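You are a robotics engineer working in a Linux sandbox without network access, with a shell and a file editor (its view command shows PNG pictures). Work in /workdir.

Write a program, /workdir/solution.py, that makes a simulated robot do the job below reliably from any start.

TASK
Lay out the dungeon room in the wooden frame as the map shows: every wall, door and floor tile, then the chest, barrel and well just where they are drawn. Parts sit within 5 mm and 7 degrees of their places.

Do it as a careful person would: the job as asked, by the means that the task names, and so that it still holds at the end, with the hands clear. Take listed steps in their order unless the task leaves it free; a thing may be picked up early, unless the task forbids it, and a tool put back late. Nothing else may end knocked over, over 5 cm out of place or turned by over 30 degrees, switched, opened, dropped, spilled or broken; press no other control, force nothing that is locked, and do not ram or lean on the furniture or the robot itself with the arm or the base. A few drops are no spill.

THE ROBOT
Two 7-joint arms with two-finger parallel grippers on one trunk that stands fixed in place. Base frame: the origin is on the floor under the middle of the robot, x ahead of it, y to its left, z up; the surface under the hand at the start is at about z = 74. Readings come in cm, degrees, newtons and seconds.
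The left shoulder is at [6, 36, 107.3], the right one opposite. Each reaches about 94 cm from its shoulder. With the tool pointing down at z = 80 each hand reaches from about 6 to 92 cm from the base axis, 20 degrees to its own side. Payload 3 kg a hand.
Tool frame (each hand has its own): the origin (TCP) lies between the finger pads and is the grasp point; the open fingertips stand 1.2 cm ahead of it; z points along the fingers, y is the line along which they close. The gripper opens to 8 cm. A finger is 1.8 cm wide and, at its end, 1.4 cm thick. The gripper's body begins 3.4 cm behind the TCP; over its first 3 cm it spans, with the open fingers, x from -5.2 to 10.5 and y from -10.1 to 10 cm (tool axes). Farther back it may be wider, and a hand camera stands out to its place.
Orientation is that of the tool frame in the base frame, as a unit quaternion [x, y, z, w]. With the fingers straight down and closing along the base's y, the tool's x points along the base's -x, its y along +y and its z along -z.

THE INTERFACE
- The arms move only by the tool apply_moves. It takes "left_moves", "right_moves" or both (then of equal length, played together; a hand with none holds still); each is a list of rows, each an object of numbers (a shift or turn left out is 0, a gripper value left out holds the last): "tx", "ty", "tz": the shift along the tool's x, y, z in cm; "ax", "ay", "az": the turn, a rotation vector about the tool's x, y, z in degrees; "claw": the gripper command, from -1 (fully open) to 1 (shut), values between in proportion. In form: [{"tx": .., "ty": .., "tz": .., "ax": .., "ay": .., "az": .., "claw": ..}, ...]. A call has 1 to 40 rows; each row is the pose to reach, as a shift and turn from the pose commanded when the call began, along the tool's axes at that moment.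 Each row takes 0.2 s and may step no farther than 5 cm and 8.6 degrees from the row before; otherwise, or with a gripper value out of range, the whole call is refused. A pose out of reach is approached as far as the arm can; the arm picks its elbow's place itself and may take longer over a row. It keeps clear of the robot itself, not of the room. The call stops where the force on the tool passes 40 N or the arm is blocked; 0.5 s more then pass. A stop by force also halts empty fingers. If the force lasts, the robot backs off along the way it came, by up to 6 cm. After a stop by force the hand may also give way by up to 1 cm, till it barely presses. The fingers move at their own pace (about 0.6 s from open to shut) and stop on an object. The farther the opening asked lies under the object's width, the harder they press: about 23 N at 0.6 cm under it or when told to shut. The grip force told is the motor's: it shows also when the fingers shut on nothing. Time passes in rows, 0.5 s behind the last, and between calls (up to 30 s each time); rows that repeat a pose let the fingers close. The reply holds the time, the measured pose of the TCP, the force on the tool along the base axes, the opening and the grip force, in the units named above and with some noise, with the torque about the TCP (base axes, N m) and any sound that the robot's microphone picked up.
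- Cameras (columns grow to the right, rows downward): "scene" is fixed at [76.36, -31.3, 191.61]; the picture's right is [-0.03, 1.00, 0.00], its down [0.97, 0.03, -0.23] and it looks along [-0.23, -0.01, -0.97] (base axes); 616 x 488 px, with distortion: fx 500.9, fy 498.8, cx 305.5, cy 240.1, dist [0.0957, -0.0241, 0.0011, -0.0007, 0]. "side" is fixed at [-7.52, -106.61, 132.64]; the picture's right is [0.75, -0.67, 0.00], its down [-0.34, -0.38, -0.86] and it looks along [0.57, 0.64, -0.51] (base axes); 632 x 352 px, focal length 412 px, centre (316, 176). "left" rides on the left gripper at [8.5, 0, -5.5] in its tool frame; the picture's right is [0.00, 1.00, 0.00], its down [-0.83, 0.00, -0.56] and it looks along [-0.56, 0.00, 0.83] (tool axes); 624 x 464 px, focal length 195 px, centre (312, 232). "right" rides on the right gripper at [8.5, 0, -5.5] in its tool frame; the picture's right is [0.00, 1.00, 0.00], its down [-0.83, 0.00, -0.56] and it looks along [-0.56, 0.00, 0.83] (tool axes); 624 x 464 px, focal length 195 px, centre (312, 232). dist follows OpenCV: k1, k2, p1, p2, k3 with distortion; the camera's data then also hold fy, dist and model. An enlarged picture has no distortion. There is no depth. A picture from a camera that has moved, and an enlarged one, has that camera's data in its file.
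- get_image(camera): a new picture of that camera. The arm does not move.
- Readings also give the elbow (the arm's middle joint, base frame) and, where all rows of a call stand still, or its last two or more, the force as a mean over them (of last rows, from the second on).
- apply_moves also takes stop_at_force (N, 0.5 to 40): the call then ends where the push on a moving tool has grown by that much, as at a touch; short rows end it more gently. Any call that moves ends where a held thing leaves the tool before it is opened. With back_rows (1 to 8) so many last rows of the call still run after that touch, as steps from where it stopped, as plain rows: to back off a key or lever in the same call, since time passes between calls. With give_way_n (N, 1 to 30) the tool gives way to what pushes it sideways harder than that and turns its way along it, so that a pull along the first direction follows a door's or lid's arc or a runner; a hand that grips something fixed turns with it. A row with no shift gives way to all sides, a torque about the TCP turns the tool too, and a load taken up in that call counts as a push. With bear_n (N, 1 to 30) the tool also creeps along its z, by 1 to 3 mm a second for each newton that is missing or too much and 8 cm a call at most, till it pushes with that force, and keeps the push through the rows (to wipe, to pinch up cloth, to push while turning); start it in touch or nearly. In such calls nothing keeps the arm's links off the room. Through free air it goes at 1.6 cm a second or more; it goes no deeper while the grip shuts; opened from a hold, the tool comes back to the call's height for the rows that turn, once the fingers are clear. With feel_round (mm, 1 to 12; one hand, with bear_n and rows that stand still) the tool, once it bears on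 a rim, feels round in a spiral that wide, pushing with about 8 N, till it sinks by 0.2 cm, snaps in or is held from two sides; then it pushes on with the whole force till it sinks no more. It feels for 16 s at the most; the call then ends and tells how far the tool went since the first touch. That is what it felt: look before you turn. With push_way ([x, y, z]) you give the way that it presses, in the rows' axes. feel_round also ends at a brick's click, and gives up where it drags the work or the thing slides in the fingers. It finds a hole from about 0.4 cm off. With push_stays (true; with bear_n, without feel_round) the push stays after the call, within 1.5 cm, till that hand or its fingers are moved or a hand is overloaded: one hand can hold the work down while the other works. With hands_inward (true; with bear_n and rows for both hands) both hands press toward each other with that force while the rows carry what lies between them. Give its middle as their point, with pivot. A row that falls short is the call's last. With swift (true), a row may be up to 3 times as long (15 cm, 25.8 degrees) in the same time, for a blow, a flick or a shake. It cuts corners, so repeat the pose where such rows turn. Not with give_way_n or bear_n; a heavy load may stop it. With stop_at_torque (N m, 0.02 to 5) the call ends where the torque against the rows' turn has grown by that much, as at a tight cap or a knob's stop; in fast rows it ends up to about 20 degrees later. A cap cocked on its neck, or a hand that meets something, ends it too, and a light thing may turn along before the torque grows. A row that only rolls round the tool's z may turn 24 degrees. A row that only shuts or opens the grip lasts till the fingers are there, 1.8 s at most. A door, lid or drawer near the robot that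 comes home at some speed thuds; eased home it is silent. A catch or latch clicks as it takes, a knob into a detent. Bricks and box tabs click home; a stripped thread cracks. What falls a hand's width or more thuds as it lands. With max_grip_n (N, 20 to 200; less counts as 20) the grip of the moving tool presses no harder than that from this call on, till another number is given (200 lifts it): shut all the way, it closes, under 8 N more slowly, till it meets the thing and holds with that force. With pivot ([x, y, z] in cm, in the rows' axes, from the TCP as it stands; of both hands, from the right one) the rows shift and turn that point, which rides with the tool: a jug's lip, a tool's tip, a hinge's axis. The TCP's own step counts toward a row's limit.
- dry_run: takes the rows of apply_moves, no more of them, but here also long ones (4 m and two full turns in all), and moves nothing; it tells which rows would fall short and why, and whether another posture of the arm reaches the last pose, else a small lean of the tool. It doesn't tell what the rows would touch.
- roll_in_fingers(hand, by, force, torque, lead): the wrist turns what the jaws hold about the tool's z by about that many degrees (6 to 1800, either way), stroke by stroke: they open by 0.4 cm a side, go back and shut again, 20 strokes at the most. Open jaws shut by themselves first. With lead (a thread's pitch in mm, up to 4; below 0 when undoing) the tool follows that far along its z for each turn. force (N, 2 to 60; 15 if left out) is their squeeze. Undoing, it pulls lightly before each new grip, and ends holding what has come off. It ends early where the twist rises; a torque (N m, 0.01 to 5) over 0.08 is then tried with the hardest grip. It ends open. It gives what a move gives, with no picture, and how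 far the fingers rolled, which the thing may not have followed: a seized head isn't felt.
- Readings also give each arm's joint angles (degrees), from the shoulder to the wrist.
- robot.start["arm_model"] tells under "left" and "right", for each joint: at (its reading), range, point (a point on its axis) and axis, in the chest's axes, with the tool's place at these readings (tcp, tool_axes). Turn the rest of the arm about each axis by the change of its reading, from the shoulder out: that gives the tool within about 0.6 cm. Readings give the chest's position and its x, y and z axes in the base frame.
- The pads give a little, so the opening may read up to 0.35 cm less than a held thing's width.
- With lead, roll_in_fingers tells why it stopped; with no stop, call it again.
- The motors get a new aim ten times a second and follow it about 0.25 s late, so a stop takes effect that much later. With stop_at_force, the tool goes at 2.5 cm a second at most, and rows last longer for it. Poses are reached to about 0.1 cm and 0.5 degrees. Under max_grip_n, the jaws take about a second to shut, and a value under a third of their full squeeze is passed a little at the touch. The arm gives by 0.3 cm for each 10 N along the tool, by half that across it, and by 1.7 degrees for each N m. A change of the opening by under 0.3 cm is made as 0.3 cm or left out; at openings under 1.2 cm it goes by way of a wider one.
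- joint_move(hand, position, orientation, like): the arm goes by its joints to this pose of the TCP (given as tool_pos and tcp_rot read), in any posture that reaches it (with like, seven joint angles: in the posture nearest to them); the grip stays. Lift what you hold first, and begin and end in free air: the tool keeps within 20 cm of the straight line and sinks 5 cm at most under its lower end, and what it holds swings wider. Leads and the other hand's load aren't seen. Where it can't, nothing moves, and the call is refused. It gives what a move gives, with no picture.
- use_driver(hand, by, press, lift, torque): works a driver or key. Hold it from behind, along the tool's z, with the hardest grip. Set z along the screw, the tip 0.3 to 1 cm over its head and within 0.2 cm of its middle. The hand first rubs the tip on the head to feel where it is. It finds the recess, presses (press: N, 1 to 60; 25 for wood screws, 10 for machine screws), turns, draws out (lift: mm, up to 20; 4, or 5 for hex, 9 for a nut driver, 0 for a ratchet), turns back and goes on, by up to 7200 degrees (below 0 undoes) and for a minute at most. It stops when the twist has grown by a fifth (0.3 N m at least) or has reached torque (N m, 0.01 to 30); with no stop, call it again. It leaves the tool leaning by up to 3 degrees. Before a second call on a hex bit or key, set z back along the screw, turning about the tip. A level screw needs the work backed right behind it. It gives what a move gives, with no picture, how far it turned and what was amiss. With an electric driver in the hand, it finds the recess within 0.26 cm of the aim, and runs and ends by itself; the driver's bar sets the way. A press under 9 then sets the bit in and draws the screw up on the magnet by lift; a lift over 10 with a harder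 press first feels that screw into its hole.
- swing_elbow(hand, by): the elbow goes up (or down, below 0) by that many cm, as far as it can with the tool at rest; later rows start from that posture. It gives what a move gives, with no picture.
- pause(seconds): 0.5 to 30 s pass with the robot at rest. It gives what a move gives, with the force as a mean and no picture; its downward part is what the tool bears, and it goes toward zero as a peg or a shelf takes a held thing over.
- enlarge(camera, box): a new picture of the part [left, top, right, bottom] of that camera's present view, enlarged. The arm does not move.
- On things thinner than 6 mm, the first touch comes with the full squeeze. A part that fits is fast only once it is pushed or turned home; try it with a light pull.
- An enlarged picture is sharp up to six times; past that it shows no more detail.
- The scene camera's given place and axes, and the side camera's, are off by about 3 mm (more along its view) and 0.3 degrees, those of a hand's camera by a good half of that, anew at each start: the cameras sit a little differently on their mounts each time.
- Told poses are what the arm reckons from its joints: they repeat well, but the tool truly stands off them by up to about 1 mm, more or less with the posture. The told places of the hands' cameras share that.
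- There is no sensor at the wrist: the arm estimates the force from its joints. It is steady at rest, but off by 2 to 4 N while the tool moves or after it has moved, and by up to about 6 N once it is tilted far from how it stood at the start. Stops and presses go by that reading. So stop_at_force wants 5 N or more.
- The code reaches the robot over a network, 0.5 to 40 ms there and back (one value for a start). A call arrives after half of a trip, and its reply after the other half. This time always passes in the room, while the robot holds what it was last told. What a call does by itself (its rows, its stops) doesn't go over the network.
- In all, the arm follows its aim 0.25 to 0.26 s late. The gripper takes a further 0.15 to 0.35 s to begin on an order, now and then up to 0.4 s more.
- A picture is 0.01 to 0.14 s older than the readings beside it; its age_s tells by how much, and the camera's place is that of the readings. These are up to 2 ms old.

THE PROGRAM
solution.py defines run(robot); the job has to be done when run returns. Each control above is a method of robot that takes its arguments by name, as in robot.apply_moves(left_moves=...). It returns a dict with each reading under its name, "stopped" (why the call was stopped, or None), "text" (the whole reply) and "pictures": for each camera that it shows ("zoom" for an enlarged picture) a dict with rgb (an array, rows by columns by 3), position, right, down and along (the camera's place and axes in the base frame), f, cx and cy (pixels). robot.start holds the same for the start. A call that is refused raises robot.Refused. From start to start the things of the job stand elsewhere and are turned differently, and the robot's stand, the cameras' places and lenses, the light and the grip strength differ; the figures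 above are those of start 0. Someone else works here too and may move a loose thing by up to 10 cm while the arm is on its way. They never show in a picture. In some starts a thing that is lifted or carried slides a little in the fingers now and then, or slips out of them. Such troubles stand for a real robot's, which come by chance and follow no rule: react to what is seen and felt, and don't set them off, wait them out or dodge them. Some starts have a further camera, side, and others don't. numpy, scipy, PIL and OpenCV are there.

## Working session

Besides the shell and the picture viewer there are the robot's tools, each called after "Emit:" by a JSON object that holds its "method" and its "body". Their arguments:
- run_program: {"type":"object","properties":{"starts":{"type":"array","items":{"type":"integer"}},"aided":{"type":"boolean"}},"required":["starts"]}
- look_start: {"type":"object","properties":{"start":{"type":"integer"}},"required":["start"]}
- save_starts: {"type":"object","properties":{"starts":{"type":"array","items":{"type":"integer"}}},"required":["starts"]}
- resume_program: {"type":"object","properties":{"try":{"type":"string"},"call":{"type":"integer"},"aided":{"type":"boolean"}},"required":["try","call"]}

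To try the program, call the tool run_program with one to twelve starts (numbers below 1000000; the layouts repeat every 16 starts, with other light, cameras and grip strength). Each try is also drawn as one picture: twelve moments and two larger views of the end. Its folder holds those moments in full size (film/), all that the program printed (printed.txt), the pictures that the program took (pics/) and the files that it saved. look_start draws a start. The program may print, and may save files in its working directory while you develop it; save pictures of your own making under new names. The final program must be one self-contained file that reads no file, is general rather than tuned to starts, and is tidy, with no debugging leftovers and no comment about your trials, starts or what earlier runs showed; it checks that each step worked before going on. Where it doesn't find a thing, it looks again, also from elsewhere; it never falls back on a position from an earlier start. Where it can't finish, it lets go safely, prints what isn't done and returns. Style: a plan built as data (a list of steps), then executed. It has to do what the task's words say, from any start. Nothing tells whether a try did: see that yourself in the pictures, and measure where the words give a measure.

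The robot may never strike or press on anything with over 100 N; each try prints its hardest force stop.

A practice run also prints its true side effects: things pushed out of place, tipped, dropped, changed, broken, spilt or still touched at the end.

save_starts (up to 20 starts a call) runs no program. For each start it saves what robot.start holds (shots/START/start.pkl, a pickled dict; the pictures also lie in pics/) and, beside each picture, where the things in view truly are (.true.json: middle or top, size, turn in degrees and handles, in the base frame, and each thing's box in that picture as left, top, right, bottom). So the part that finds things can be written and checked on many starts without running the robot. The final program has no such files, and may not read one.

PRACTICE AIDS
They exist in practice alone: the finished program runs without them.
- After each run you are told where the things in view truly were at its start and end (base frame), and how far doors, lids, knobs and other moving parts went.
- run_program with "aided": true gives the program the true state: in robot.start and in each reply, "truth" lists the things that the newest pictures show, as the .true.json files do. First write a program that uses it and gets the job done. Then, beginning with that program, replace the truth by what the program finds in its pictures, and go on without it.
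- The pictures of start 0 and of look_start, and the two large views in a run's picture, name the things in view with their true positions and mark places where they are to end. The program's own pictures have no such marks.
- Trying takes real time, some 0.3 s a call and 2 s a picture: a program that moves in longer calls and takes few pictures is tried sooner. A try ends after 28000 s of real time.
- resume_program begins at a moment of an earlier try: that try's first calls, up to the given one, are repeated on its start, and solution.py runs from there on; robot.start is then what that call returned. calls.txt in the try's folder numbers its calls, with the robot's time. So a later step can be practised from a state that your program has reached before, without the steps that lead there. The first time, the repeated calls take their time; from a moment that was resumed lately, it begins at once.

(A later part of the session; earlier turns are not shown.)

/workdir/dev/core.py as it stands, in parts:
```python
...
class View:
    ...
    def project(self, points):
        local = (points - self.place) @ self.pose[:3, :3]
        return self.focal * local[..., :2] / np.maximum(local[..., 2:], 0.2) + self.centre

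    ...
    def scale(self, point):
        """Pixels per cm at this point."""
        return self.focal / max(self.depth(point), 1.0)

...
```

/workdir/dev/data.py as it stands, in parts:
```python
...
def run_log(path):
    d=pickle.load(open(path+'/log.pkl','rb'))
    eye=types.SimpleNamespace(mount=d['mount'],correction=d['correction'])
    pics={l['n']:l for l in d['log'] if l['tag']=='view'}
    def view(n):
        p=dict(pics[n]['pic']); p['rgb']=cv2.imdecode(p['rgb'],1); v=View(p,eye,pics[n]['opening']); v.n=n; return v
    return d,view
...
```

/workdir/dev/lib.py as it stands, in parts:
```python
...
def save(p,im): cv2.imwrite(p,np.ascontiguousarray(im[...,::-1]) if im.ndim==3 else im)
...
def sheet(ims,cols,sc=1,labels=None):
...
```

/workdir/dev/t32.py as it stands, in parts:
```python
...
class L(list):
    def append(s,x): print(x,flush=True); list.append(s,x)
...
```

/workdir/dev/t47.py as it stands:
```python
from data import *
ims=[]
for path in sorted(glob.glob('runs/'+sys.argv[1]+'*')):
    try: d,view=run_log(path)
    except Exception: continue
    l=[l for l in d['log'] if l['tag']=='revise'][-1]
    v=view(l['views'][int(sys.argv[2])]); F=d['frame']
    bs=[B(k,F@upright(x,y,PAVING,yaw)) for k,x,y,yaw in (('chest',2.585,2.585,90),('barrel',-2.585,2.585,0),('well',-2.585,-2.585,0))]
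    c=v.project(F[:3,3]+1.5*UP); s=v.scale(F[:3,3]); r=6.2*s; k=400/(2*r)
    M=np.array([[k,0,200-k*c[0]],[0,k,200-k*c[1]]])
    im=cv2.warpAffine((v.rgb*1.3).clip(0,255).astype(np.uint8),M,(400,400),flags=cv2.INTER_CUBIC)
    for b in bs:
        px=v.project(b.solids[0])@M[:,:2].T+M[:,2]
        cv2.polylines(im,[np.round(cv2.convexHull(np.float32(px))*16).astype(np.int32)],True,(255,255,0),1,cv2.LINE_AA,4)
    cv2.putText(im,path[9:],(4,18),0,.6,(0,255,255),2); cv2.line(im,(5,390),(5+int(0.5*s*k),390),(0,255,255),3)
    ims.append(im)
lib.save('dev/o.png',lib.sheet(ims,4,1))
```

Emit:
{"method": "run_program", "body": {"starts": [120,121,122,123,124,125,126,127,128,129]}}

```text
start 120: the program ran to its end; ended at 938 s after 545 calls; force stops 0; side effects: none; picture: runs/036_start120/film.png
truly, at the start (base frame, cm): flagstone tile middle [56.0, 2.7, 74.4], turned 61.0 degrees; iron grate tile middle [47.7, -77.5, 74.4], turned -27.0 degrees; flagstone tile middle [43.5, 4.8, 74.4], turned 62.0 degrees; flagstone tile middle [43.5, -63.2, 74.4], turned -113.0 degrees; straight wall tile middle [61.7, -16.6, 76.9], turned 113.0 degrees; double door corner tile middle [56.5, -54.0, 76.9], turned 92.0 degrees; blind corner tile middle [63.0, 12.1, 76.9], turned -148.0 degrees; straight wall tile middle [68.5, -72.9, 76.9], turned -178.0 degrees; straight wall tile middle [37.1, -30.7, 76.9], turned -85.0 degrees; door wall tile middle [64.4, -87.3, 76.9], turned -90.0 degrees; straight wall tile middle [42.2, -16.1, 76.9], turned 176.0 degrees; straight wall tile middle [68.7, -53.3, 76.9], turned 163.0 degrees; straight wall tile middle [75.3, -5.9, 76.9], turned -166.0 degrees; blind corner tile middle [88.5, -66.0, 76.9], turned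 -166.0 degrees; door wall tile middle [52.6, -5.4, 76.9], turned 82.0 degrees; blind corner tile middle [58.8, -67.7, 76.9], turned 69.0 degrees
truly, at the end (base frame, cm): flagstone tile middle [58.7, -39.6, 75.3], turned -90.0 degrees; iron grate tile middle [63.8, -39.6, 75.3], turned 0.0 degrees; flagstone tile middle [58.7, -34.4, 75.3], turned 90.0 degrees; flagstone tile middle [63.8, -34.5, 75.3], turned -90.0 degrees; straight wall tile middle [68.9, -34.5, 77.8], turned -90.0 degrees; double door corner tile middle [68.9, -29.4, 77.8], turned -90.0 degrees; blind corner tile middle [53.6, -44.6, 77.8], turned 90.0 degrees; straight wall tile middle [58.7, -44.8, 77.8], turned 180.0 degrees; straight wall tile middle [63.8, -29.4, 77.8], turned 0.0 degrees; door wall tile middle [53.6, -34.4, 77.8], turned 90.0 degrees; straight wall tile middle [58.7, -29.3, 77.8], turned 0.0 degrees; straight wall tile middle [68.9, -39.5, 77.8], turned -90.0 degrees; straight wall tile middle [53.6, -39.5, 77.8], turned 90.0 degrees; blind corner tile middle [53.6, -29.3, 77.8], turned 0.0 degrees; door wall tile middle [63.8, -44.8, 77.8], turned 180.0 degrees; blind corner tile middle [68.8, -44.6, 77.8], turned 180.0 degrees
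the flagstone at (-2.5, 2.5): the flagstone slipped out of the fingers
the flagstone at (-2.5, 2.5): something by the flagstone has moved
the wall at (-2.5, 7.6): the wall slipped out of the fingers
the well at (-2.6, -2.6): the well slipped out of the fingers
The room is laid out.

start 121: the program ran to its end; ended at 756 s after 428 calls; force stops 0; side effects: none; picture: runs/036_start121/film.png
truly, at the start (base frame, cm): flagstone tile middle [33.8, -13.7, 74.4], turned 143.0 degrees; iron grate tile middle [47.7, -52.1, 74.4], turned -110.0 degrees; flagstone tile middle [70.9, 8.6, 74.4], turned -160.0 degrees; flagstone tile middle [50.0, -68.7, 74.4], turned -87.0 degrees; straight wall tile middle [80.8, 2.1, 76.9], turned 20.0 degrees; double door corner tile middle [38.5, -74.1, 76.9], turned -79.0 degrees; blind corner tile middle [68.8, -13.8, 76.9], turned -92.0 degrees; straight wall tile middle [77.6, -70.3, 76.9], turned -153.0 degrees; straight wall tile middle [51.8, -17.8, 76.9], turned -72.0 degrees; door wall tile middle [32.8, -50.4, 76.9], turned 112.0 degrees; straight wall tile middle [44.9, -27.2, 76.9], turned 85.0 degrees; straight wall tile middle [59.0, -56.0, 76.9], turned -139.0 degrees; straight wall tile middle [50.5, 5.3, 76.9], turned -162.0 degrees; blind corner tile middle [67.7, -56.2, 76.9], turned 8.0 degrees; door wall tile middle [29.2, -2.7, 76.9], turned -71.0 degrees; blind corner tile middle [65.8, -82.8, 76.9], turned -101.0 degrees
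truly, at the end (base frame, cm): flagstone tile middle [58.8, -34.6, 75.3], turned -180.0 degrees; iron grate tile middle [63.8, -39.7, 75.3], turned -89.0 degrees; flagstone tile middle [58.7, -39.6, 75.3], turned -180.0 degrees; flagstone tile middle [63.9, -34.6, 75.3], turned -90.0 degrees; straight wall tile middle [53.6, -39.6, 77.8], turned 90.0 degrees; double door corner tile middle [68.9, -29.4, 77.8], turned -90.0 degrees; blind corner tile middle [53.6, -44.7, 77.8], turned 90.0 degrees; straight wall tile middle [58.7, -29.4, 77.8], turned 0.0 degrees; straight wall tile middle [69.0, -34.5, 77.8], turned -90.0 degrees; door wall tile middle [53.6, -34.5, 77.8], turned 90.0 degrees; straight wall tile middle [58.7, -44.7, 77.8], turned 180.0 degrees; straight wall tile middle [68.9, -39.6, 77.8], turned -89.0 degrees; straight wall tile middle [63.8, -29.4, 77.8], turned 0.0 degrees; blind corner tile middle [68.9, -44.7, 77.8], turned 180.0 degrees; door wall tile middle [63.8, -44.8, 77.8], turned 180.0 degrees; blind corner tile middle [53.6, -29.4, 77.8], turned 0.0 degrees
the corner at (-7.6, 7.6): the corner slipped out of the fingers
The room is laid out.

start 122: the program ran to its end; ended at 924 s after 528 calls; force stops 0; side effects: none; picture: runs/036_start122/film.png
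truly, at the start (base frame, cm): flagstone tile middle [45.3, -5.8, 74.4], turned -98.0 degrees; iron grate tile middle [39.9, -23.9, 74.4], turned -8.0 degrees; flagstone tile middle [30.7, -31.6, 74.4], turned 16.0 degrees; flagstone tile middle [45.4, -70.8, 74.4], turned 50.0 degrees; straight wall tile middle [36.3, -10.3, 76.9], turned -167.0 degrees; double door corner tile middle [38.5, -55.8, 76.9], turned -107.0 degrees; blind corner tile middle [55.1, -16.5, 76.9], turned -107.0 degrees; straight wall tile middle [58.1, -63.7, 76.9], turned -146.0 degrees; straight wall tile middle [74.9, -7.8, 76.9], turned 175.0 degrees; door wall tile middle [48.7, -57.5, 76.9], turned -131.0 degrees; straight wall tile middle [64.7, -21.0, 76.9], turned -15.0 degrees; straight wall tile middle [67.5, -54.1, 76.9], turned -82.0 degrees; straight wall tile middle [59.2, -6.0, 76.9], turned 115.0 degrees; blind corner tile middle [64.0, -83.9, 76.9], turned 76.0 degrees; door wall tile middle [42.3, 6.3, 76.9], turned 176.0 degrees; blind corner tile middle [59.0, -73.4, 76.9], turned -132.0 degrees
truly, at the end (base frame, cm): flagstone tile middle [58.7, -34.5, 75.3], turned -90.0 degrees; iron grate tile middle [63.8, -39.6, 75.3], turned 0.0 degrees; flagstone tile middle [58.7, -39.6, 75.3], turned -90.0 degrees; flagstone tile middle [63.8, -34.5, 75.3], turned 90.0 degrees; straight wall tile middle [53.6, -39.6, 77.8], turned 90.0 degrees; double door corner tile middle [68.9, -29.4, 77.8], turned -90.0 degrees; blind corner tile middle [53.6, -44.6, 77.8], turned 90.0 degrees; straight wall tile middle [58.7, -44.7, 77.8], turned 180.0 degrees; straight wall tile middle [58.8, -29.4, 77.8], turned 0.0 degrees; door wall tile middle [63.8, -44.7, 77.8], turned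 180.0 degrees; straight wall tile middle [68.9, -34.5, 77.8], turned -90.0 degrees; straight wall tile middle [68.9, -39.5, 77.8], turned -90.0 degrees; straight wall tile middle [63.9, -29.4, 77.8], turned 0.0 degrees; blind corner tile middle [53.7, -29.4, 77.8], turned 0.0 degrees; door wall tile middle [53.6, -34.5, 77.8], turned 90.0 degrees; blind corner tile middle [68.8, -44.6, 77.8], turned 180.0 degrees
the flagstone at (2.5, 2.5): the flagstone slipped out of the fingers
keeping the well in reach: the well was dragged, as it could not be taken where it lay
the corner at (-7.6, 7.6): the corner has shifted too far in the fingers
the barrel at (-2.6, 2.6): the barrel slipped out of the fingers
The room is laid out.

start 123: the program ran to its end; ended at 875 s after 501 calls; force stops 0; side effects: none; picture: runs/036_start123/film.png
truly, at the start (base frame, cm): flagstone tile middle [52.8, -20.4, 74.4], turned 84.0 degrees; iron grate tile middle [45.2, -70.6, 74.4], turned -105.0 degrees; flagstone tile middle [42.5, -34.7, 74.4], turned -174.0 degrees; flagstone tile middle [63.3, -81.7, 74.4], turned -12.0 degrees; straight wall tile middle [57.6, -8.6, 76.9], turned -125.0 degrees; double door corner tile middle [38.1, -44.2, 76.9], turned -14.0 degrees; blind corner tile middle [41.3, -4.0, 76.9], turned -152.0 degrees; straight wall tile middle [49.2, -61.4, 76.9], turned -101.0 degrees; straight wall tile middle [44.1, -21.8, 76.9], turned 164.0 degrees; door wall tile middle [60.5, -61.0, 76.9], turned 22.0 degrees; straight wall tile middle [73.6, -17.4, 76.9], turned 11.0 degrees; straight wall tile middle [59.2, -52.9, 76.9], turned 109.0 degrees; straight wall tile middle [82.5, -7.1, 76.9], turned 82.0 degrees; blind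 corner tile middle [72.7, -63.6, 76.9], turned -33.0 degrees; door wall tile middle [63.1, -0.5, 76.9], turned -79.0 degrees; blind corner tile middle [71.9, -75.2, 76.9], turned 123.0 degrees
truly, at the end (base frame, cm): flagstone tile middle [63.7, -34.6, 75.3], turned 90.0 degrees; iron grate tile middle [63.9, -39.6, 75.3], turned -90.0 degrees; flagstone tile middle [58.8, -39.6, 75.3], turned 180.0 degrees; flagstone tile middle [58.7, -34.5, 75.3], turned 0.0 degrees; straight wall tile middle [63.8, -29.4, 77.8], turned 1.0 degrees; double door corner tile middle [68.9, -29.4, 77.8], turned -89.0 degrees; blind corner tile middle [53.6, -29.3, 77.8], turned 1.0 degrees; straight wall tile middle [58.6, -44.7, 77.8], turned 180.0 degrees; straight wall tile middle [58.7, -29.4, 77.8], turned 1.0 degrees; door wall tile middle [63.7, -44.7, 77.8], turned 180.0 degrees; straight wall tile middle [68.8, -34.5, 77.8], turned -90.0 degrees; straight wall tile middle [69.0, -39.6, 77.8], turned -89.0 degrees; straight wall tile middle [53.6, -39.6, 77.8], turned 89.0 degrees; blind corner tile middle [68.8, -44.7, 77.8], turned -180.0 degrees; door wall tile middle [53.5, -34.4, 77.8], turned 91.0 degrees; blind corner tile middle [53.6, -44.7, 77.8], turned 90.0 degrees
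the flagstone at (-2.5, 2.5): the flagstone slipped out of the fingers
the flagstone at (-2.5, 2.5): the hand fell short
the well at (-2.6, -2.6): the well has shifted too far in the fingers
The room is laid out.

start 124: the program ran to its end; ended at 763 s after 442 calls; force stops 0; side effects: none; picture: runs/036_start124/film.png
truly, at the start (base frame, cm): flagstone tile middle [78.9, -9.4, 74.4], turned -51.0 degrees; iron grate tile middle [69.1, -61.5, 74.4], turned 99.0 degrees; flagstone tile middle [52.1, -11.9, 74.4], turned -137.0 degrees; flagstone tile middle [40.6, -76.7, 74.4], turned 49.0 degrees; straight wall tile middle [67.4, 5.4, 76.9], turned 9.0 degrees; double door corner tile middle [35.4, -62.7, 76.9], turned -155.0 degrees; blind corner tile middle [54.0, -1.0, 76.9], turned 46.0 degrees; straight wall tile middle [54.9, -59.1, 76.9], turned -147.0 degrees; straight wall tile middle [41.2, -21.0, 76.9], turned -26.0 degrees; door wall tile middle [59.1, -82.0, 76.9], turned 10.0 degrees; straight wall tile middle [65.8, -19.4, 76.9], turned 79.0 degrees; straight wall tile middle [35.2, -49.7, 76.9], turned -75.0 degrees; straight wall tile middle [86.9, 1.9, 76.9], turned -142.0 degrees; blind corner tile middle [55.0, -70.8, 76.9], turned 149.0 degrees; door wall tile middle [39.8, -5.2, 76.9], turned -129.0 degrees; blind corner tile middle [75.6, -72.5, 76.9], turned 74.0 degrees
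truly, at the end (base frame, cm): flagstone tile middle [58.7, -39.6, 75.3], turned 0.0 degrees; iron grate tile middle [63.8, -39.6, 75.3], turned 90.0 degrees; flagstone tile middle [63.8, -34.5, 75.3], turned -180.0 degrees; flagstone tile middle [58.7, -34.5, 75.3], turned 91.0 degrees; straight wall tile middle [58.6, -29.4, 77.8], turned 0.0 degrees; double door corner tile middle [68.8, -29.4, 77.8], turned -90.0 degrees; blind corner tile middle [53.5, -29.4, 77.8], turned 0.0 degrees; straight wall tile middle [68.9, -39.6, 77.8], turned -90.0 degrees; straight wall tile middle [63.7, -29.4, 77.8], turned 0.0 degrees; door wall tile middle [53.6, -34.5, 77.8], turned 90.0 degrees; straight wall tile middle [68.9, -34.5, 77.8], turned -90.0 degrees; straight wall tile middle [58.6, -44.7, 77.8], turned 180.0 degrees; straight wall tile middle [53.5, -39.6, 77.8], turned 90.0 degrees; blind corner tile middle [68.8, -44.6, 77.8], turned -180.0 degrees; door wall tile middle [63.7, -44.7, 77.8], turned 180.0 degrees; blind corner tile middle [53.5, -44.7, 77.8], turned 90.0 degrees
the flagstone at (-2.5, -2.5): the flagstone slipped out of the fingers
The room is laid out.

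start 125: the program ran to its end; ended at 848 s after 509 calls; force stops 1, the hardest at 40 N; side effects: none; picture: runs/036_start125/film.png
truly, at the start (base frame, cm): flagstone tile middle [73.1, -21.0, 74.4], turned -82.0 degrees; iron grate tile middle [33.3, -44.3, 74.4], turned -4.0 degrees; flagstone tile middle [37.1, -11.7, 74.4], turned -80.0 degrees; flagstone tile middle [73.1, -58.0, 74.4], turned -7.0 degrees; straight wall tile middle [73.1, -8.6, 76.9], turned -11.0 degrees; double door corner tile middle [46.1, -69.4, 76.9], turned -172.0 degrees; blind corner tile middle [78.9, -0.5, 76.9], turned -26.0 degrees; straight wall tile middle [64.4, -74.5, 76.9], turned 107.0 degrees; straight wall tile middle [51.3, -14.4, 76.9], turned 174.0 degrees; door wall tile middle [85.1, -70.9, 76.9], turned -145.0 degrees; straight wall tile middle [38.5, -25.6, 76.9], turned 127.0 degrees; straight wall tile middle [44.5, -46.3, 76.9], turned 103.0 degrees; straight wall tile middle [61.3, -7.9, 76.9], turned -164.0 degrees; blind corner tile middle [56.2, -59.3, 76.9], turned -167.0 degrees; door wall tile middle [56.8, 8.6, 76.9], turned 91.0 degrees; blind corner tile middle [64.5, -60.8, 76.9], turned 12.0 degrees
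truly, at the end (base frame, cm): flagstone tile middle [58.7, -34.5, 75.3], turned -90.0 degrees; iron grate tile middle [63.8, -39.7, 75.3], turned -90.0 degrees; flagstone tile middle [63.8, -34.5, 75.3], turned -89.0 degrees; flagstone tile middle [58.7, -39.6, 75.3], turned -90.0 degrees; straight wall tile middle [68.9, -34.4, 77.8], turned -89.0 degrees; double door corner tile middle [68.8, -29.3, 77.8], turned -90.0 degrees; blind corner tile middle [53.6, -29.5, 77.8], turned 0.0 degrees; straight wall tile middle [53.7, -39.6, 77.8], turned 90.0 degrees; straight wall tile middle [58.7, -44.8, 77.8], turned 180.0 degrees; door wall tile middle [53.6, -34.6, 77.8], turned 90.0 degrees; straight wall tile middle [58.7, -29.3, 77.8], turned 0.0 degrees; straight wall tile middle [68.9, -39.6, 77.8], turned -90.0 degrees; straight wall tile middle [63.7, -29.4, 77.8], turned 0.0 degrees; blind corner tile middle [68.9, -44.6, 77.8], turned 180.0 degrees; door wall tile middle [63.8, -44.8, 77.8], turned -180.0 degrees; blind corner tile middle [53.5, -44.7, 77.8], turned 90.0 degrees
the flagstone at (-2.5, -2.5): the flagstone slipped out of the fingers
the door at (-7.6, 2.5): the door slipped out of the fingers
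the well at (-2.6, -2.6): the well slipped out of the fingers
The room is laid out.

start 126: the program ran to its end; ended at 710 s after 410 calls; force stops 0; side effects: none; picture: runs/036_start126/film.png
truly, at the start (base frame, cm): flagstone tile middle [37.3, -39.0, 74.4], turned -141.0 degrees; iron grate tile middle [43.7, -53.2, 74.4], turned -37.0 degrees; flagstone tile middle [67.1, -12.5, 74.4], turned 166.0 degrees; flagstone tile middle [54.1, -49.1, 74.4], turned 29.0 degrees; straight wall tile middle [74.0, 4.4, 76.9], turned -156.0 degrees; double door corner tile middle [65.1, -49.0, 76.9], turned -158.0 degrees; blind corner tile middle [80.6, 13.2, 76.9], turned -132.0 degrees; straight wall tile middle [42.7, -67.1, 76.9], turned -70.0 degrees; straight wall tile middle [44.7, -11.2, 76.9], turned 46.0 degrees; door wall tile middle [56.3, -70.4, 76.9], turned 103.0 degrees; straight wall tile middle [55.0, -17.1, 76.9], turned 90.0 degrees; straight wall tile middle [75.5, -59.7, 76.9], turned -65.0 degrees; straight wall tile middle [61.6, 7.0, 76.9], turned -176.0 degrees; blind corner tile middle [61.3, -57.9, 76.9], turned 69.0 degrees; door wall tile middle [52.4, 2.3, 76.9], turned -137.0 degrees; blind corner tile middle [76.4, -68.4, 76.9], turned -32.0 degrees
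truly, at the end (base frame, cm): flagstone tile middle [58.7, -34.7, 75.3], turned 180.0 degrees; iron grate tile middle [63.8, -34.7, 75.3], turned 0.0 degrees; flagstone tile middle [63.8, -29.6, 75.3], turned 180.0 degrees; flagstone tile middle [58.6, -29.5, 75.3], turned 90.0 degrees; straight wall tile middle [58.7, -24.4, 77.8], turned 0.0 degrees; double door corner tile middle [68.9, -24.5, 77.8], turned -90.0 degrees; blind corner tile middle [53.6, -24.4, 77.8], turned 0.0 degrees; straight wall tile middle [58.7, -39.8, 77.8], turned -180.0 degrees; straight wall tile middle [63.8, -24.5, 77.8], turned 0.0 degrees; door wall tile middle [63.8, -39.8, 77.8], turned -180.0 degrees; straight wall tile middle [68.9, -34.6, 77.8], turned -90.0 degrees; straight wall tile middle [53.6, -34.6, 77.8], turned 90.0 degrees; straight wall tile middle [68.9, -29.6, 77.8], turned -90.0 degrees; blind corner tile middle [68.9, -39.7, 77.8], turned -180.0 degrees; door wall tile middle [53.5, -29.5, 77.8], turned 90.0 degrees; blind corner tile middle [53.6, -39.7, 77.8], turned 90.0 degrees
The room is laid out.

start 127: the program ran to its end; ended at 1006 s after 554 calls; force stops 0; side effects: none; picture: runs/036_start127/film.png
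truly, at the start (base frame, cm): flagstone tile middle [45.2, -24.0, 74.4], turned 84.0 degrees; iron grate tile middle [62.2, -53.6, 74.4], turned 55.0 degrees; flagstone tile middle [53.7, 5.3, 74.4], turned -95.0 degrees; flagstone tile middle [78.5, -62.7, 74.4], turned 19.0 degrees; straight wall tile middle [59.3, -15.9, 76.9], turned -7.0 degrees; double door corner tile middle [68.7, -62.3, 76.9], turned -151.0 degrees; blind corner tile middle [32.8, -21.0, 76.9], turned -56.0 degrees; straight wall tile middle [34.8, -80.5, 76.9], turned -123.0 degrees; straight wall tile middle [75.0, -4.2, 76.9], turned -8.0 degrees; door wall tile middle [55.3, -76.3, 76.9], turned -65.0 degrees; straight wall tile middle [68.2, -13.9, 76.9], turned -103.0 degrees; straight wall tile middle [72.3, -53.3, 76.9], turned -47.0 degrees; straight wall tile middle [64.1, -2.2, 76.9], turned 60.0 degrees; blind corner tile middle [53.4, -59.7, 76.9], turned -165.0 degrees; door wall tile middle [37.8, -12.4, 76.9], turned 70.0 degrees; blind corner tile middle [65.0, -81.9, 76.9], turned -88.0 degrees
truly, at the end (base frame, cm): flagstone tile middle [63.9, -34.5, 75.3], turned 91.0 degrees; iron grate tile middle [63.8, -39.6, 75.3], turned 0.0 degrees; flagstone tile middle [58.8, -34.5, 75.3], turned -89.0 degrees; flagstone tile middle [58.7, -39.6, 75.3], turned 90.0 degrees; straight wall tile middle [69.0, -34.5, 77.8], turned -90.0 degrees; double door corner tile middle [68.9, -29.4, 77.8], turned -90.0 degrees; blind corner tile middle [53.6, -44.7, 77.8], turned 90.0 degrees; straight wall tile middle [53.6, -39.6, 77.8], turned 90.0 degrees; straight wall tile middle [58.7, -29.3, 77.8], turned 0.0 degrees; door wall tile middle [63.8, -44.7, 77.8], turned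 180.0 degrees; straight wall tile middle [68.9, -39.5, 77.8], turned -90.0 degrees; straight wall tile middle [58.7, -44.7, 77.8], turned 180.0 degrees; straight wall tile middle [63.8, -29.4, 77.8], turned 0.0 degrees; blind corner tile middle [68.9, -44.6, 77.8], turned -180.0 degrees; door wall tile middle [53.6, -34.5, 77.8], turned 90.0 degrees; blind corner tile middle [53.6, -29.4, 77.8], turned 0.0 degrees
keeping the barrel in reach: the barrel was dragged, as it could not be taken where it lay
picking up what fell: the barrel was dragged, as it could not be taken where it lay
picking up what fell: the barrel is let go on its edge or side
The room is laid out.

start 128: the program ran to its end; ended at 736 s after 428 calls; force stops 0; side effects: none; picture: runs/036_start128/film.png
truly, at the start (base frame, cm): flagstone tile middle [62.7, -14.5, 74.4], turned 11.0 degrees; iron grate tile middle [40.9, -48.1, 74.4], turned 131.0 degrees; flagstone tile middle [51.7, -17.5, 74.4], turned -11.0 degrees; flagstone tile middle [76.3, -63.0, 74.4], turned 100.0 degrees; straight wall tile middle [63.5, -5.9, 76.9], turned -167.0 degrees; double door corner tile middle [50.8, -55.4, 76.9], turned 133.0 degrees; blind corner tile middle [38.4, -10.9, 76.9], turned -160.0 degrees; straight wall tile middle [41.7, -37.6, 76.9], turned -90.0 degrees; straight wall tile middle [47.6, 9.8, 76.9], turned -176.0 degrees; door wall tile middle [52.0, -70.4, 76.9], turned 39.0 degrees; straight wall tile middle [41.1, -25.0, 76.9], turned -88.0 degrees; straight wall tile middle [34.4, -73.1, 76.9], turned -121.0 degrees; straight wall tile middle [59.0, 11.0, 76.9], turned 130.0 degrees; blind corner tile middle [66.3, -54.9, 76.9], turned 29.0 degrees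; door wall tile middle [76.6, 1.7, 76.9], turned 119.0 degrees; blind corner tile middle [30.6, -44.7, 76.9], turned -159.0 degrees
truly, at the end (base frame, cm): flagstone tile middle [58.7, -39.7, 75.3], turned 0.0 degrees; iron grate tile middle [63.8, -39.7, 75.3], turned 90.0 degrees; flagstone tile middle [63.8, -34.6, 75.3], turned 0.0 degrees; flagstone tile middle [58.7, -34.6, 75.3], turned 90.0 degrees; straight wall tile middle [58.6, -44.8, 77.8], turned -180.0 degrees; double door corner tile middle [68.8, -29.5, 77.8], turned -89.0 degrees; blind corner tile middle [53.6, -44.7, 77.8], turned 90.0 degrees; straight wall tile middle [68.9, -39.6, 77.8], turned -89.0 degrees; straight wall tile middle [58.7, -29.5, 77.8], turned 1.0 degrees; door wall tile middle [63.7, -44.8, 77.8], turned -180.0 degrees; straight wall tile middle [68.9, -34.6, 77.8], turned -89.0 degrees; straight wall tile middle [53.7, -39.6, 77.8], turned 90.0 degrees; straight wall tile middle [63.8, -29.4, 77.8], turned 1.0 degrees; blind corner tile middle [68.8, -44.7, 77.8], turned -180.0 degrees; door wall tile middle [53.5, -34.5, 77.8], turned 90.0 degrees; blind corner tile middle [53.6, -29.4, 77.8], turned 0.0 degrees
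the door at (2.5, -7.6): something by the door has moved
The room is laid out.

start 129: the program ran to its end; ended at 789 s after 457 calls; force stops 0; side effects: none; picture: runs/036_start129/film.png
truly, at the start (base frame, cm): flagstone tile middle [46.6, -6.3, 74.4], turned -153.0 degrees; iron grate tile middle [61.6, -61.0, 74.4], turned -155.0 degrees; flagstone tile middle [65.4, -2.5, 74.4], turned -115.0 degrees; flagstone tile middle [51.3, -55.4, 74.4], turned 145.0 degrees; straight wall tile middle [40.8, -27.4, 76.9], turned 59.0 degrees; double door corner tile middle [52.6, -81.1, 76.9], turned -170.0 degrees; blind corner tile middle [57.7, -16.1, 76.9], turned 86.0 degrees; straight wall tile middle [65.6, -77.9, 76.9], turned 146.0 degrees; straight wall tile middle [41.4, -16.5, 76.9], turned 167.0 degrees; door wall tile middle [41.4, -70.4, 76.9], turned -157.0 degrees; straight wall tile middle [70.4, -18.6, 76.9], turned -163.0 degrees; straight wall tile middle [45.1, -38.3, 76.9], turned 83.0 degrees; straight wall tile middle [77.2, 3.4, 76.9], turned -66.0 degrees; blind corner tile middle [74.8, -83.2, 76.9], turned -36.0 degrees; door wall tile middle [37.2, -5.5, 76.9], turned 143.0 degrees; blind corner tile middle [76.6, -70.2, 76.9], turned -118.0 degrees
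truly, at the end (base frame, cm): flagstone tile middle [63.7, -39.7, 75.3], turned 180.0 degrees; iron grate tile middle [68.8, -39.7, 75.3], turned 180.0 degrees; flagstone tile middle [63.7, -34.5, 75.3], turned -91.0 degrees; flagstone tile middle [68.8, -34.6, 75.3], turned 180.0 degrees; straight wall tile middle [68.7, -29.5, 77.8], turned 0.0 degrees; double door corner tile middle [73.8, -29.4, 77.8], turned -90.0 degrees; blind corner tile middle [73.9, -44.6, 77.8], turned 180.0 degrees; straight wall tile middle [63.7, -44.8, 77.8], turned 180.0 degrees; straight wall tile middle [63.7, -29.3, 77.8], turned 0.0 degrees; door wall tile middle [68.8, -44.8, 77.8], turned 180.0 degrees; straight wall tile middle [73.9, -39.5, 77.8], turned -90.0 degrees; straight wall tile middle [73.9, -34.4, 77.8], turned -90.0 degrees; straight wall tile middle [58.6, -39.6, 77.8], turned 90.0 degrees; blind corner tile middle [58.6, -29.4, 77.8], turned 0.0 degrees; door wall tile middle [58.5, -34.5, 77.8], turned 90.0 degrees; blind corner tile middle [58.6, -44.7, 77.8], turned 90.0 degrees
the flagstone at (2.5, 2.5): the flagstone was not between the fingers
the wall at (7.6, 2.5): the wall slipped out of the fingers
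The room is laid out.
```

```bash
cd /workdir; python dev/t47.py 036 1; grep -n -B10 -A10 "STOP.*40\|STOP.*passed\|STOP.*over" runs/036_start125/log.txt | cut -c1-220 | head -60; echo ======; grep -n "STOP" runs/036_start125/log.txt | cut -c1-200; echo =====; grep -n -A32 "STEP.*keeping the barrel" runs/036_start127/log.txt | cut -c1-220 | head -45
```

```text
133-[489 p107]  MOVE door (85.0,-70.6,74.0 y-144 t0) hand [  9. -12.  36.] -> (50.9,-85.9,74.0 y-150 t0) [  8. -13.  30.] w1.06 c11.0 s8,1 way0.0 ASIDE
134-[495 p108]   fit 0.99 moved [ 0.11  0.07 -0.9 ]
135-[499 p108]   grip 0 -> 1.12 26.9 [-0.3, 1.0, 5.2]
136-[508 p108]   grip 1.86 -> 1.87 0.0 [-0.5, 1.7, 1.0]
137-[509 p109]   fit 0.99 moved [-0.35  0.01 -0.75]
138-[509 p109] STEP #21 the door at (-7.6, 2.5) j [-52.  42.  -0.] off [0.02 0.04 0.  ]
139-[509 p109]  MOVE door (51.2,-85.7,74.0 y-151 t0) hand [ 0. -0. 29.] -> (53.5,-34.5,74.9 y90 t0) [ -0.  -0. -90.] w1.06 c0.0 s0,0 way0.0 
140-[512 p110]   fit 0.99 moved [0.03 0.01 0.35]
141-[516 p110]   grip 0 -> 1.05 27.2 [-1.2, 1.5, 2.1]
142-[516 p111]   fit 1.00 moved [ 0.   -0.07  0.12]
143:[523 p111]   STOP stopped in row 32 (right hand): the force on the tool passed its limit at 40 N (the readings are from after th [ 46.83 -33.21  82.41] [-1.0, 0.5, 1.1] 0.0
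144-[523 p111] TROUBLE the door slipped out of the fingers [ 47.66 -33.12  78.9 ]
145-[523 p111] STEP #22 recovering j [ 33.  11. -27.] off [ 0.    0.05 -0.  ]
146-[548 p123]   through []
147-[548 p123]  REVISE 6s at [ 47.7 -33.1  78.9] [112, 116, 120] ['door(48.3,-33.0,77.2 y97 t5)->(46.6,-33.3,74.0 y90 t0)'] lost []
148-[548 p123] STEP #23 the door at (-7.6, 2.5) j [ 56.  -3. -55.] off [-0.1  -0.   -0.02]
149-[548 p123]  MOVE door (46.6,-33.3,74.0 y90 t0) hand [ 0.  0. 90.] -> (53.5,-34.5,74.9 y90 t0) [ 0.  0. 90.] w1.06 c0.0 s0,0 way0.0 
150-[558 p124]   fit 0.99 moved [0.04 0.   0.08]
151-[561 p124]   grip 0 -> 1.05 26.7 [-0.2, 1.2, 2.4]
152-[561 p125]   fit 0.99 moved [ 0.05 -0.04  0.47]
153-[565 p126]   skin 0.85 in hand axes [-0.    0.    0.   -0.    0.04  0.  ] at [-9.6   4.48  1.98  3.88  4.1  89.93]
======
39:[221 p41]   STOP stopped in row 5 (right hand): the held thing left the tool; the commanded pose is now the measured one [ 70.18 -54.58  78.15] [0.6, -0.2, 1.0] 0.0
143:[523 p111]   STOP stopped in row 32 (right hand): the force on the tool passed its limit at 40 N (the readings are from after th [ 46.83 -33.21  82.41] [-1.0, 0.5, 1.1] 0.0
215:[733 p167]   STOP stopped in row 10 (right hand): the force on the tool changed by as much as was asked; the commanded pose now  [ 58.64 -34.24  77.91] [-1.6, 1.9, 2.2] 2.01
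223:[750 p170]   STOP stopped in row 11 (right hand): the held thing left the tool; the commanded pose is now the measured one [ 64.53 -54.1   78.71] [-0.3, 0.2, 2.0] 0.0
=====
64:[318 p62] STEP #11 keeping the barrel in reach j [10. 15. -9.] off [-0.04 -0.1  -0.03]
65-[318 p62]   DRAG barrel 19 (array([  34.74,  -41.59, -152.07]), array([-6.93, -4.  ,  0.  ]), np.float64(0.17673797188977858), [])
66-[334 p63]   fit 1.00 moved [-0.06 -0.07 -0.34]
67-[350 p63] TROUBLE the barrel was dragged, as it could not be taken where it lay [ 81.31 -66.47  75.49]
68-[350 p63] STEP #12 recovering j [-40.  56.   7.] off [ 0.03  0.02 -0.01]
69-[375 p75]   through []
70-[375 p75]   colour barrel 0.89 (85.5,-64.4,75.2 y122 t90)
71-[375 p75]  REVISE 3s at [ 81.3 -66.5  75.5] [64, 68, 72] ['barrel(81.3,-66.5,74.1 y-0 t0)->(85.5,-64.4,75.2 y122 t90)'] lost []
72-[375 p75] STEP #13 picking up what fell j [-39.  42.  20.] off [-0.1   0.04 -0.05]
73-[375 p75]   DRAG barrel 11 (array([  8.77, -31.23,  60.16]), array([-6.93, -4.  ,  0.  ]), np.float64(0.8195178656650057), [])
74-[389 p76]   fit 1.00 moved [ 0.14  0.   -0.  ]
75-[403 p76] TROUBLE the barrel was dragged, as it could not be taken where it lay [ 79.66 -67.54  75.23]
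76-[403 p76] STEP #14 recovering j [-50.  56.  29.] off [0.01 0.1  0.02]
77-[427 p88]   through []
78-[427 p88]   colour barrel 0.89 (87.7,-63.1,75.2 y26 t90)
79-[427 p88]  REVISE 3s at [ 79.7 -67.5  75.2] [77, 81, 85] ['barrel(78.5,-68.2,75.2 y120 t90)->(87.7,-63.1,75.2 y26 t90)'] lost []
80-[427 p88] STEP #15 picking up what fell j [ -7.  38. -17.] off [-0.07 -0.08 -0.03]
81-[427 p88]  MOVE barrel (87.7,-63.1,75.2 y26 t90) hand [  28.  -44. -148.] -> (39.9,8.0,74.3 y180 t15) [ -5. -23.   3.] w2.14 c4.7 s0.0,0 way0.0 ASIDE
82-[436 p89]   fit 0.88 moved [-0.    0.12  0.  ]
83-[442 p89]   grip 0 -> 1.98 40.7 [0.3, 0.2, 1.3]
84-[460 p89]   STOP stopped in row 9 (right hand): the force on the tool changed by as much as was asked; the commanded pose now l [39.52  7.98 76.24] [-1.6, 1.3, 0.7] 1.98
85-[461 p89]   grip 2.94 -> 2.96 0.0 [-1.9, 1.2, -0.3]
86-[463 p89] TROUBLE the barrel is let go on its edge or side [40.32  7.97 75.64]
87-[463 p89] STEP #16 recovering j [ 67.  24. -13.] off [ 0.05  0.01 -0.02]
88-[487 p101]   through []
89-[487 p101]   colour barrel 0.62 (41.9,28.6,75.2 y85 t90)
90-[487 p101]  REVISE 2s at [40.3  8.  75.6] [90, 94, 98] [] lost ['barrel']
91-[487 p101] STEP #17 finding the pieces j [23. 20. 28.] off [-0.15 -0.04 -0.06]
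92-[548 p116] recognise 11s 15 corner(32.7,-21.0,-56) door corner(65.3,-67.4,-150) None(37.8,-45.1,-60) wall(34.9,-80.4,-124) corner(53.4,-59.7,-166) None(37.8,-12.5,70) wall(68.2,-13.9,-103) wall(64.0,-2.2,61) wall(59.2
93-[573 p119] recognise 11s 15 door corner(65.3,-67.4,-150) wall(37.8,-45.1,-60) wall(34.9,-80.4,-124) corner(53.4,-59.7,-166) corner(32.7,-21.0,-56) door(37.8,-12.5,70) wall(68.2,-13.9,-103) wall(64.0,-2.2,61) wall(59.2
94:[573 p119] STEP #18 keeping the barrel in reach j [-18.  32. -23.] off [-0.03  0.07  0.02]
95-[573 p119] STEP #19 keeping the well in reach j [-18.  32. -23.] off [-0.03  0.07  0.02]
96-[573 p119] STEP #20 the wall at (7.6, -2.5) j [-18.  32. -23.] off [-0.03  0.07  0.02]
97-[573 p119]  MOVE wall (68.2,-13.9,74.1 y-103 t0) hand [ 0. -0. 77.] -> (68.8,-39.5,75.0 y-90 t0) [ 0.  0. 90.] w1.06 c0.0 s0,0 way0.0 
98-[591 p120]   fit 0.99 moved [ 0.05 -0.05  0.37]
99-[595 p120]   grip 0 -> 1.06 40.9 [-2.3, -0.2, 2.2]
100-[595 p121]   fit 0.99 moved [ 0.01  0.02 -0.28]
101-[600 p122]   skin 0.86 in hand axes [ 0.    0.    0.04 -0.   -0.4  -0.  ] at [  9.59  -4.5    1.89   4.49  -3.48 -90.06]
102-[605 p123]   skin 0.88 in hand axes [ 0.    0.   -0.01 -0.    0.18  0.  ] at [  7.62  -2.58  -0.04  -0.06  -0.31 -89.69]
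103-[605 p123]   seat True [ 0.05  0.03 -0.04  0.16 -0.23  0.31] [-1.4, 0.0, 0.1]
104-[608 p123]   grip 1.86 -> 1.86 0.1 [-1.3, 0.0, 0.5]
105-[609 p124]   skin 0.88 in hand axes [-0.01 -0.04  0.    0.   -0.   -0.27] at [  7.66  -2.57  -0.    -0.     0.   -89.42]
106-[609 p124] STEP #21 the wall at (7.6, 2.5) j [ 1. 36. -4.] off [-0.08  0.04 -0.04]
107-[609 p124]  MOVE wall (59.2,-15.9,74.1 y-7 t0) hand [  0.   0. 173.] -> (68.7,-34.5,75.0 y-90 t0) [ 0.  0. 90.] w1.06 c0.0 s0,0 way0.0 
108-[613 p125]   fit 0.99 moved [-0.   -0.01  0.23]
```

View /workdir/dev/o.png

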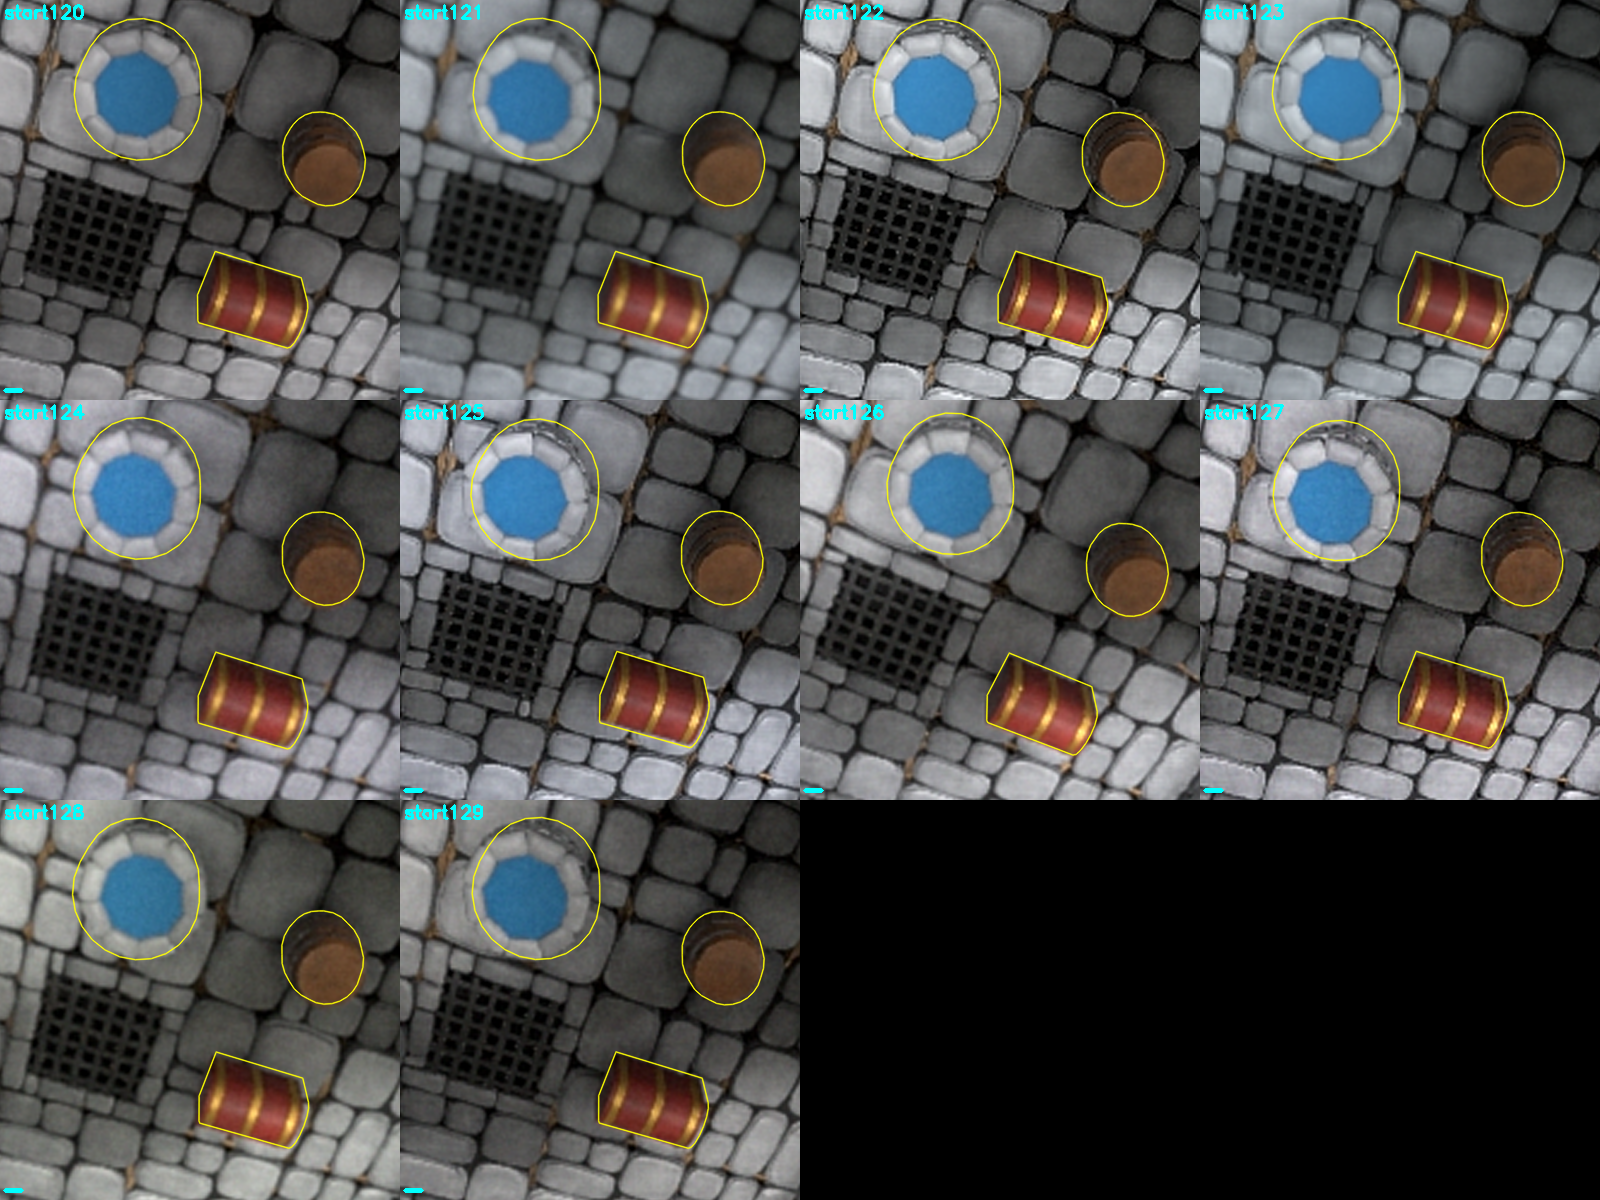

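```bash
cd /workdir; cat src/g_paint.py; cat > dev/t59.py <<'E'
from data import *
d,view=run_log('/workdir/runs/036_start127')
ims=[]
for n,p in [(k,(86.6,-63.8,75.2)) for k in (64,66,68,70,72,74,76,77,81,85,89)]+[(k,(39.5,7.9,75.4)) for k in (90,94,98,100)]:
    v=view(n); p=np.array(p); c=v.project(p); s=v.scale(p); r=3*s; k=300/(2*r)
    M=np.array([[k,0,150-k*c[0]],[0,k,150-k*c[1]]])
    im=cv2.warpAffine((v.rgb*1.5).clip(0,255).astype(np.uint8),M,(300,300),flags=cv2.INTER_CUBIC)
    cv2.putText(im,str(n),(4,18),0,.6,(0,255,255),2); ims.append(im)
lib.save('dev/o.png',lib.sheet(ims,5,1))
E
python dev/t59.py
```

```text
# ---------------------------------------------------------------------------- props among the stones

class Colours:
    """Views in which only a prop's colour counts as solid: its warmth, or the well's water."""

    ALIKE = 0.7

    def __init__(self, prop, views, others, place):
        self.prop_form, self.form = prop.form, WATER if prop.form is WELL else prop.form
        self.others = others
        lookalikes = joined(body.solids for body in others if body.form is MAP)
        if self.form is not WATER:
            lookalikes += joined(body.solids for body in others if body.form in (CHEST, BARREL))
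            lookalikes += [carried(body.pose, corners(grown(block, 0.15))) for body in others
                           for block in FRAME.blocks[1:] if body.form is FRAME]
        self.views = [(self.tinted(view, view.scale(place)), view.clear * (1 - view.cover(lookalikes)))
                      for view in views]

    def tinted(self, view, scale):
        red, green, blue = view.logs
        margin = (np.minimum(blue - red - 0.55, 2.5 * (blue - green - 0.14)) if self.form is WATER
                  else red - blue - 0.2)
        twin = copy(view)
        twin.solid = np.clip(0.5 + margin / 0.3, 0, 1)
        for operation, radius in ((cv2.MORPH_OPEN, 0.07), (cv2.MORPH_CLOSE, 0.16)):
            twin.solid = cv2.morphologyEx(twin.solid, operation, disc(radius * scale + 0.5))
        return twin

    def unhidden(self, point):
        """The views, without what stands between them and this point."""
        def hiding(view):
            return [solid for body in self.others for solid in body.solids
                    if solid[:, 2].max() > point[2] and body.form is not MAP
                    and length((solid.mean(0) - view.place)[:2]) < length((point - view.place)[:2])]

        return [(view, usable * (1 - view.cover(hiding(view)))) for view, usable in self.views]

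    def overlap(self, pose, views):
        """How well the prop in this pose and the colour around it cover each other, up to 1."""
        def share(areas):
            both, either = np.sum(areas, axis=0)
            return both / max(either, 1.0 + len(areas) / 2)

        body, areas = Body(self.form, pose), []
        around = carried(pose, corners(grown(self.form.bounds, 0.5)))
        for view, usable in views:
            near = (view.cover([around]) > 0) & (usable > 0)
            inside, shown = view.cover(body.solids)[near] > 0, view.solid[near] > 0.5
            areas.append(np.sum([inside & shown, inside | shown], axis=1) / view.scale(body.place) ** 2)
        glaring = self.form is WATER and len(areas) > 2     # one view of the water may show the lamp
        return max(map(share, itertools.combinations(areas, len(areas) - glaring)))

    def fitted(self, pose, freedom=SLIDING):
        """The overlap and the pose after moving the prop onto its colour."""
        body = Body(self.form, pose)
        views = self.unhidden(body.middle)
        fit_piece(body, views, (0.8, 0.4, 0.2, 0.15), freedom)
        return self.overlap(body.pose, views), body.pose

    def spots(self, place, table):
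        """The points near the place at which most views show the colour."""
        points = lattice(spaced(-20, 20, 0.5) + place[0], spaced(-20, 20, 0.5) + place[1],
                         spaced(1, 9, 0.5) + table)
        votes = sum(sample(blurred(view.solid * usable, 0.6 * view.scale(place)), view.project(points))
                    for view, usable in self.views)
        return points[spread_out(points, np.where(votes > 0.6, votes - points[:, 2] / 50, -np.inf), 2.5, 3)]

    def guesses(self, spot, level):
        """The likeliest poses in which the prop rests on the level with its colour at the spot."""
        def placed(pose):
            shift = (spot - Body(self.form, pose).middle)[:2]
            return shifted(*shift, level - Body(self.prop_form, pose).bottom) @ pose

        poses, views = [], self.unhidden(spot)
        for rest in self.prop_form.rests:
            yaws = range(0, 180, 30) if self.prop_form.period or 1 < tilt_of(rest) < 179 else [0]
            poses += sorted((placed(upright(yaw=yaw) @ rest) for yaw in yaws),
                            key=lambda pose: self.overlap(pose, views))[-2:]
        return poses
```

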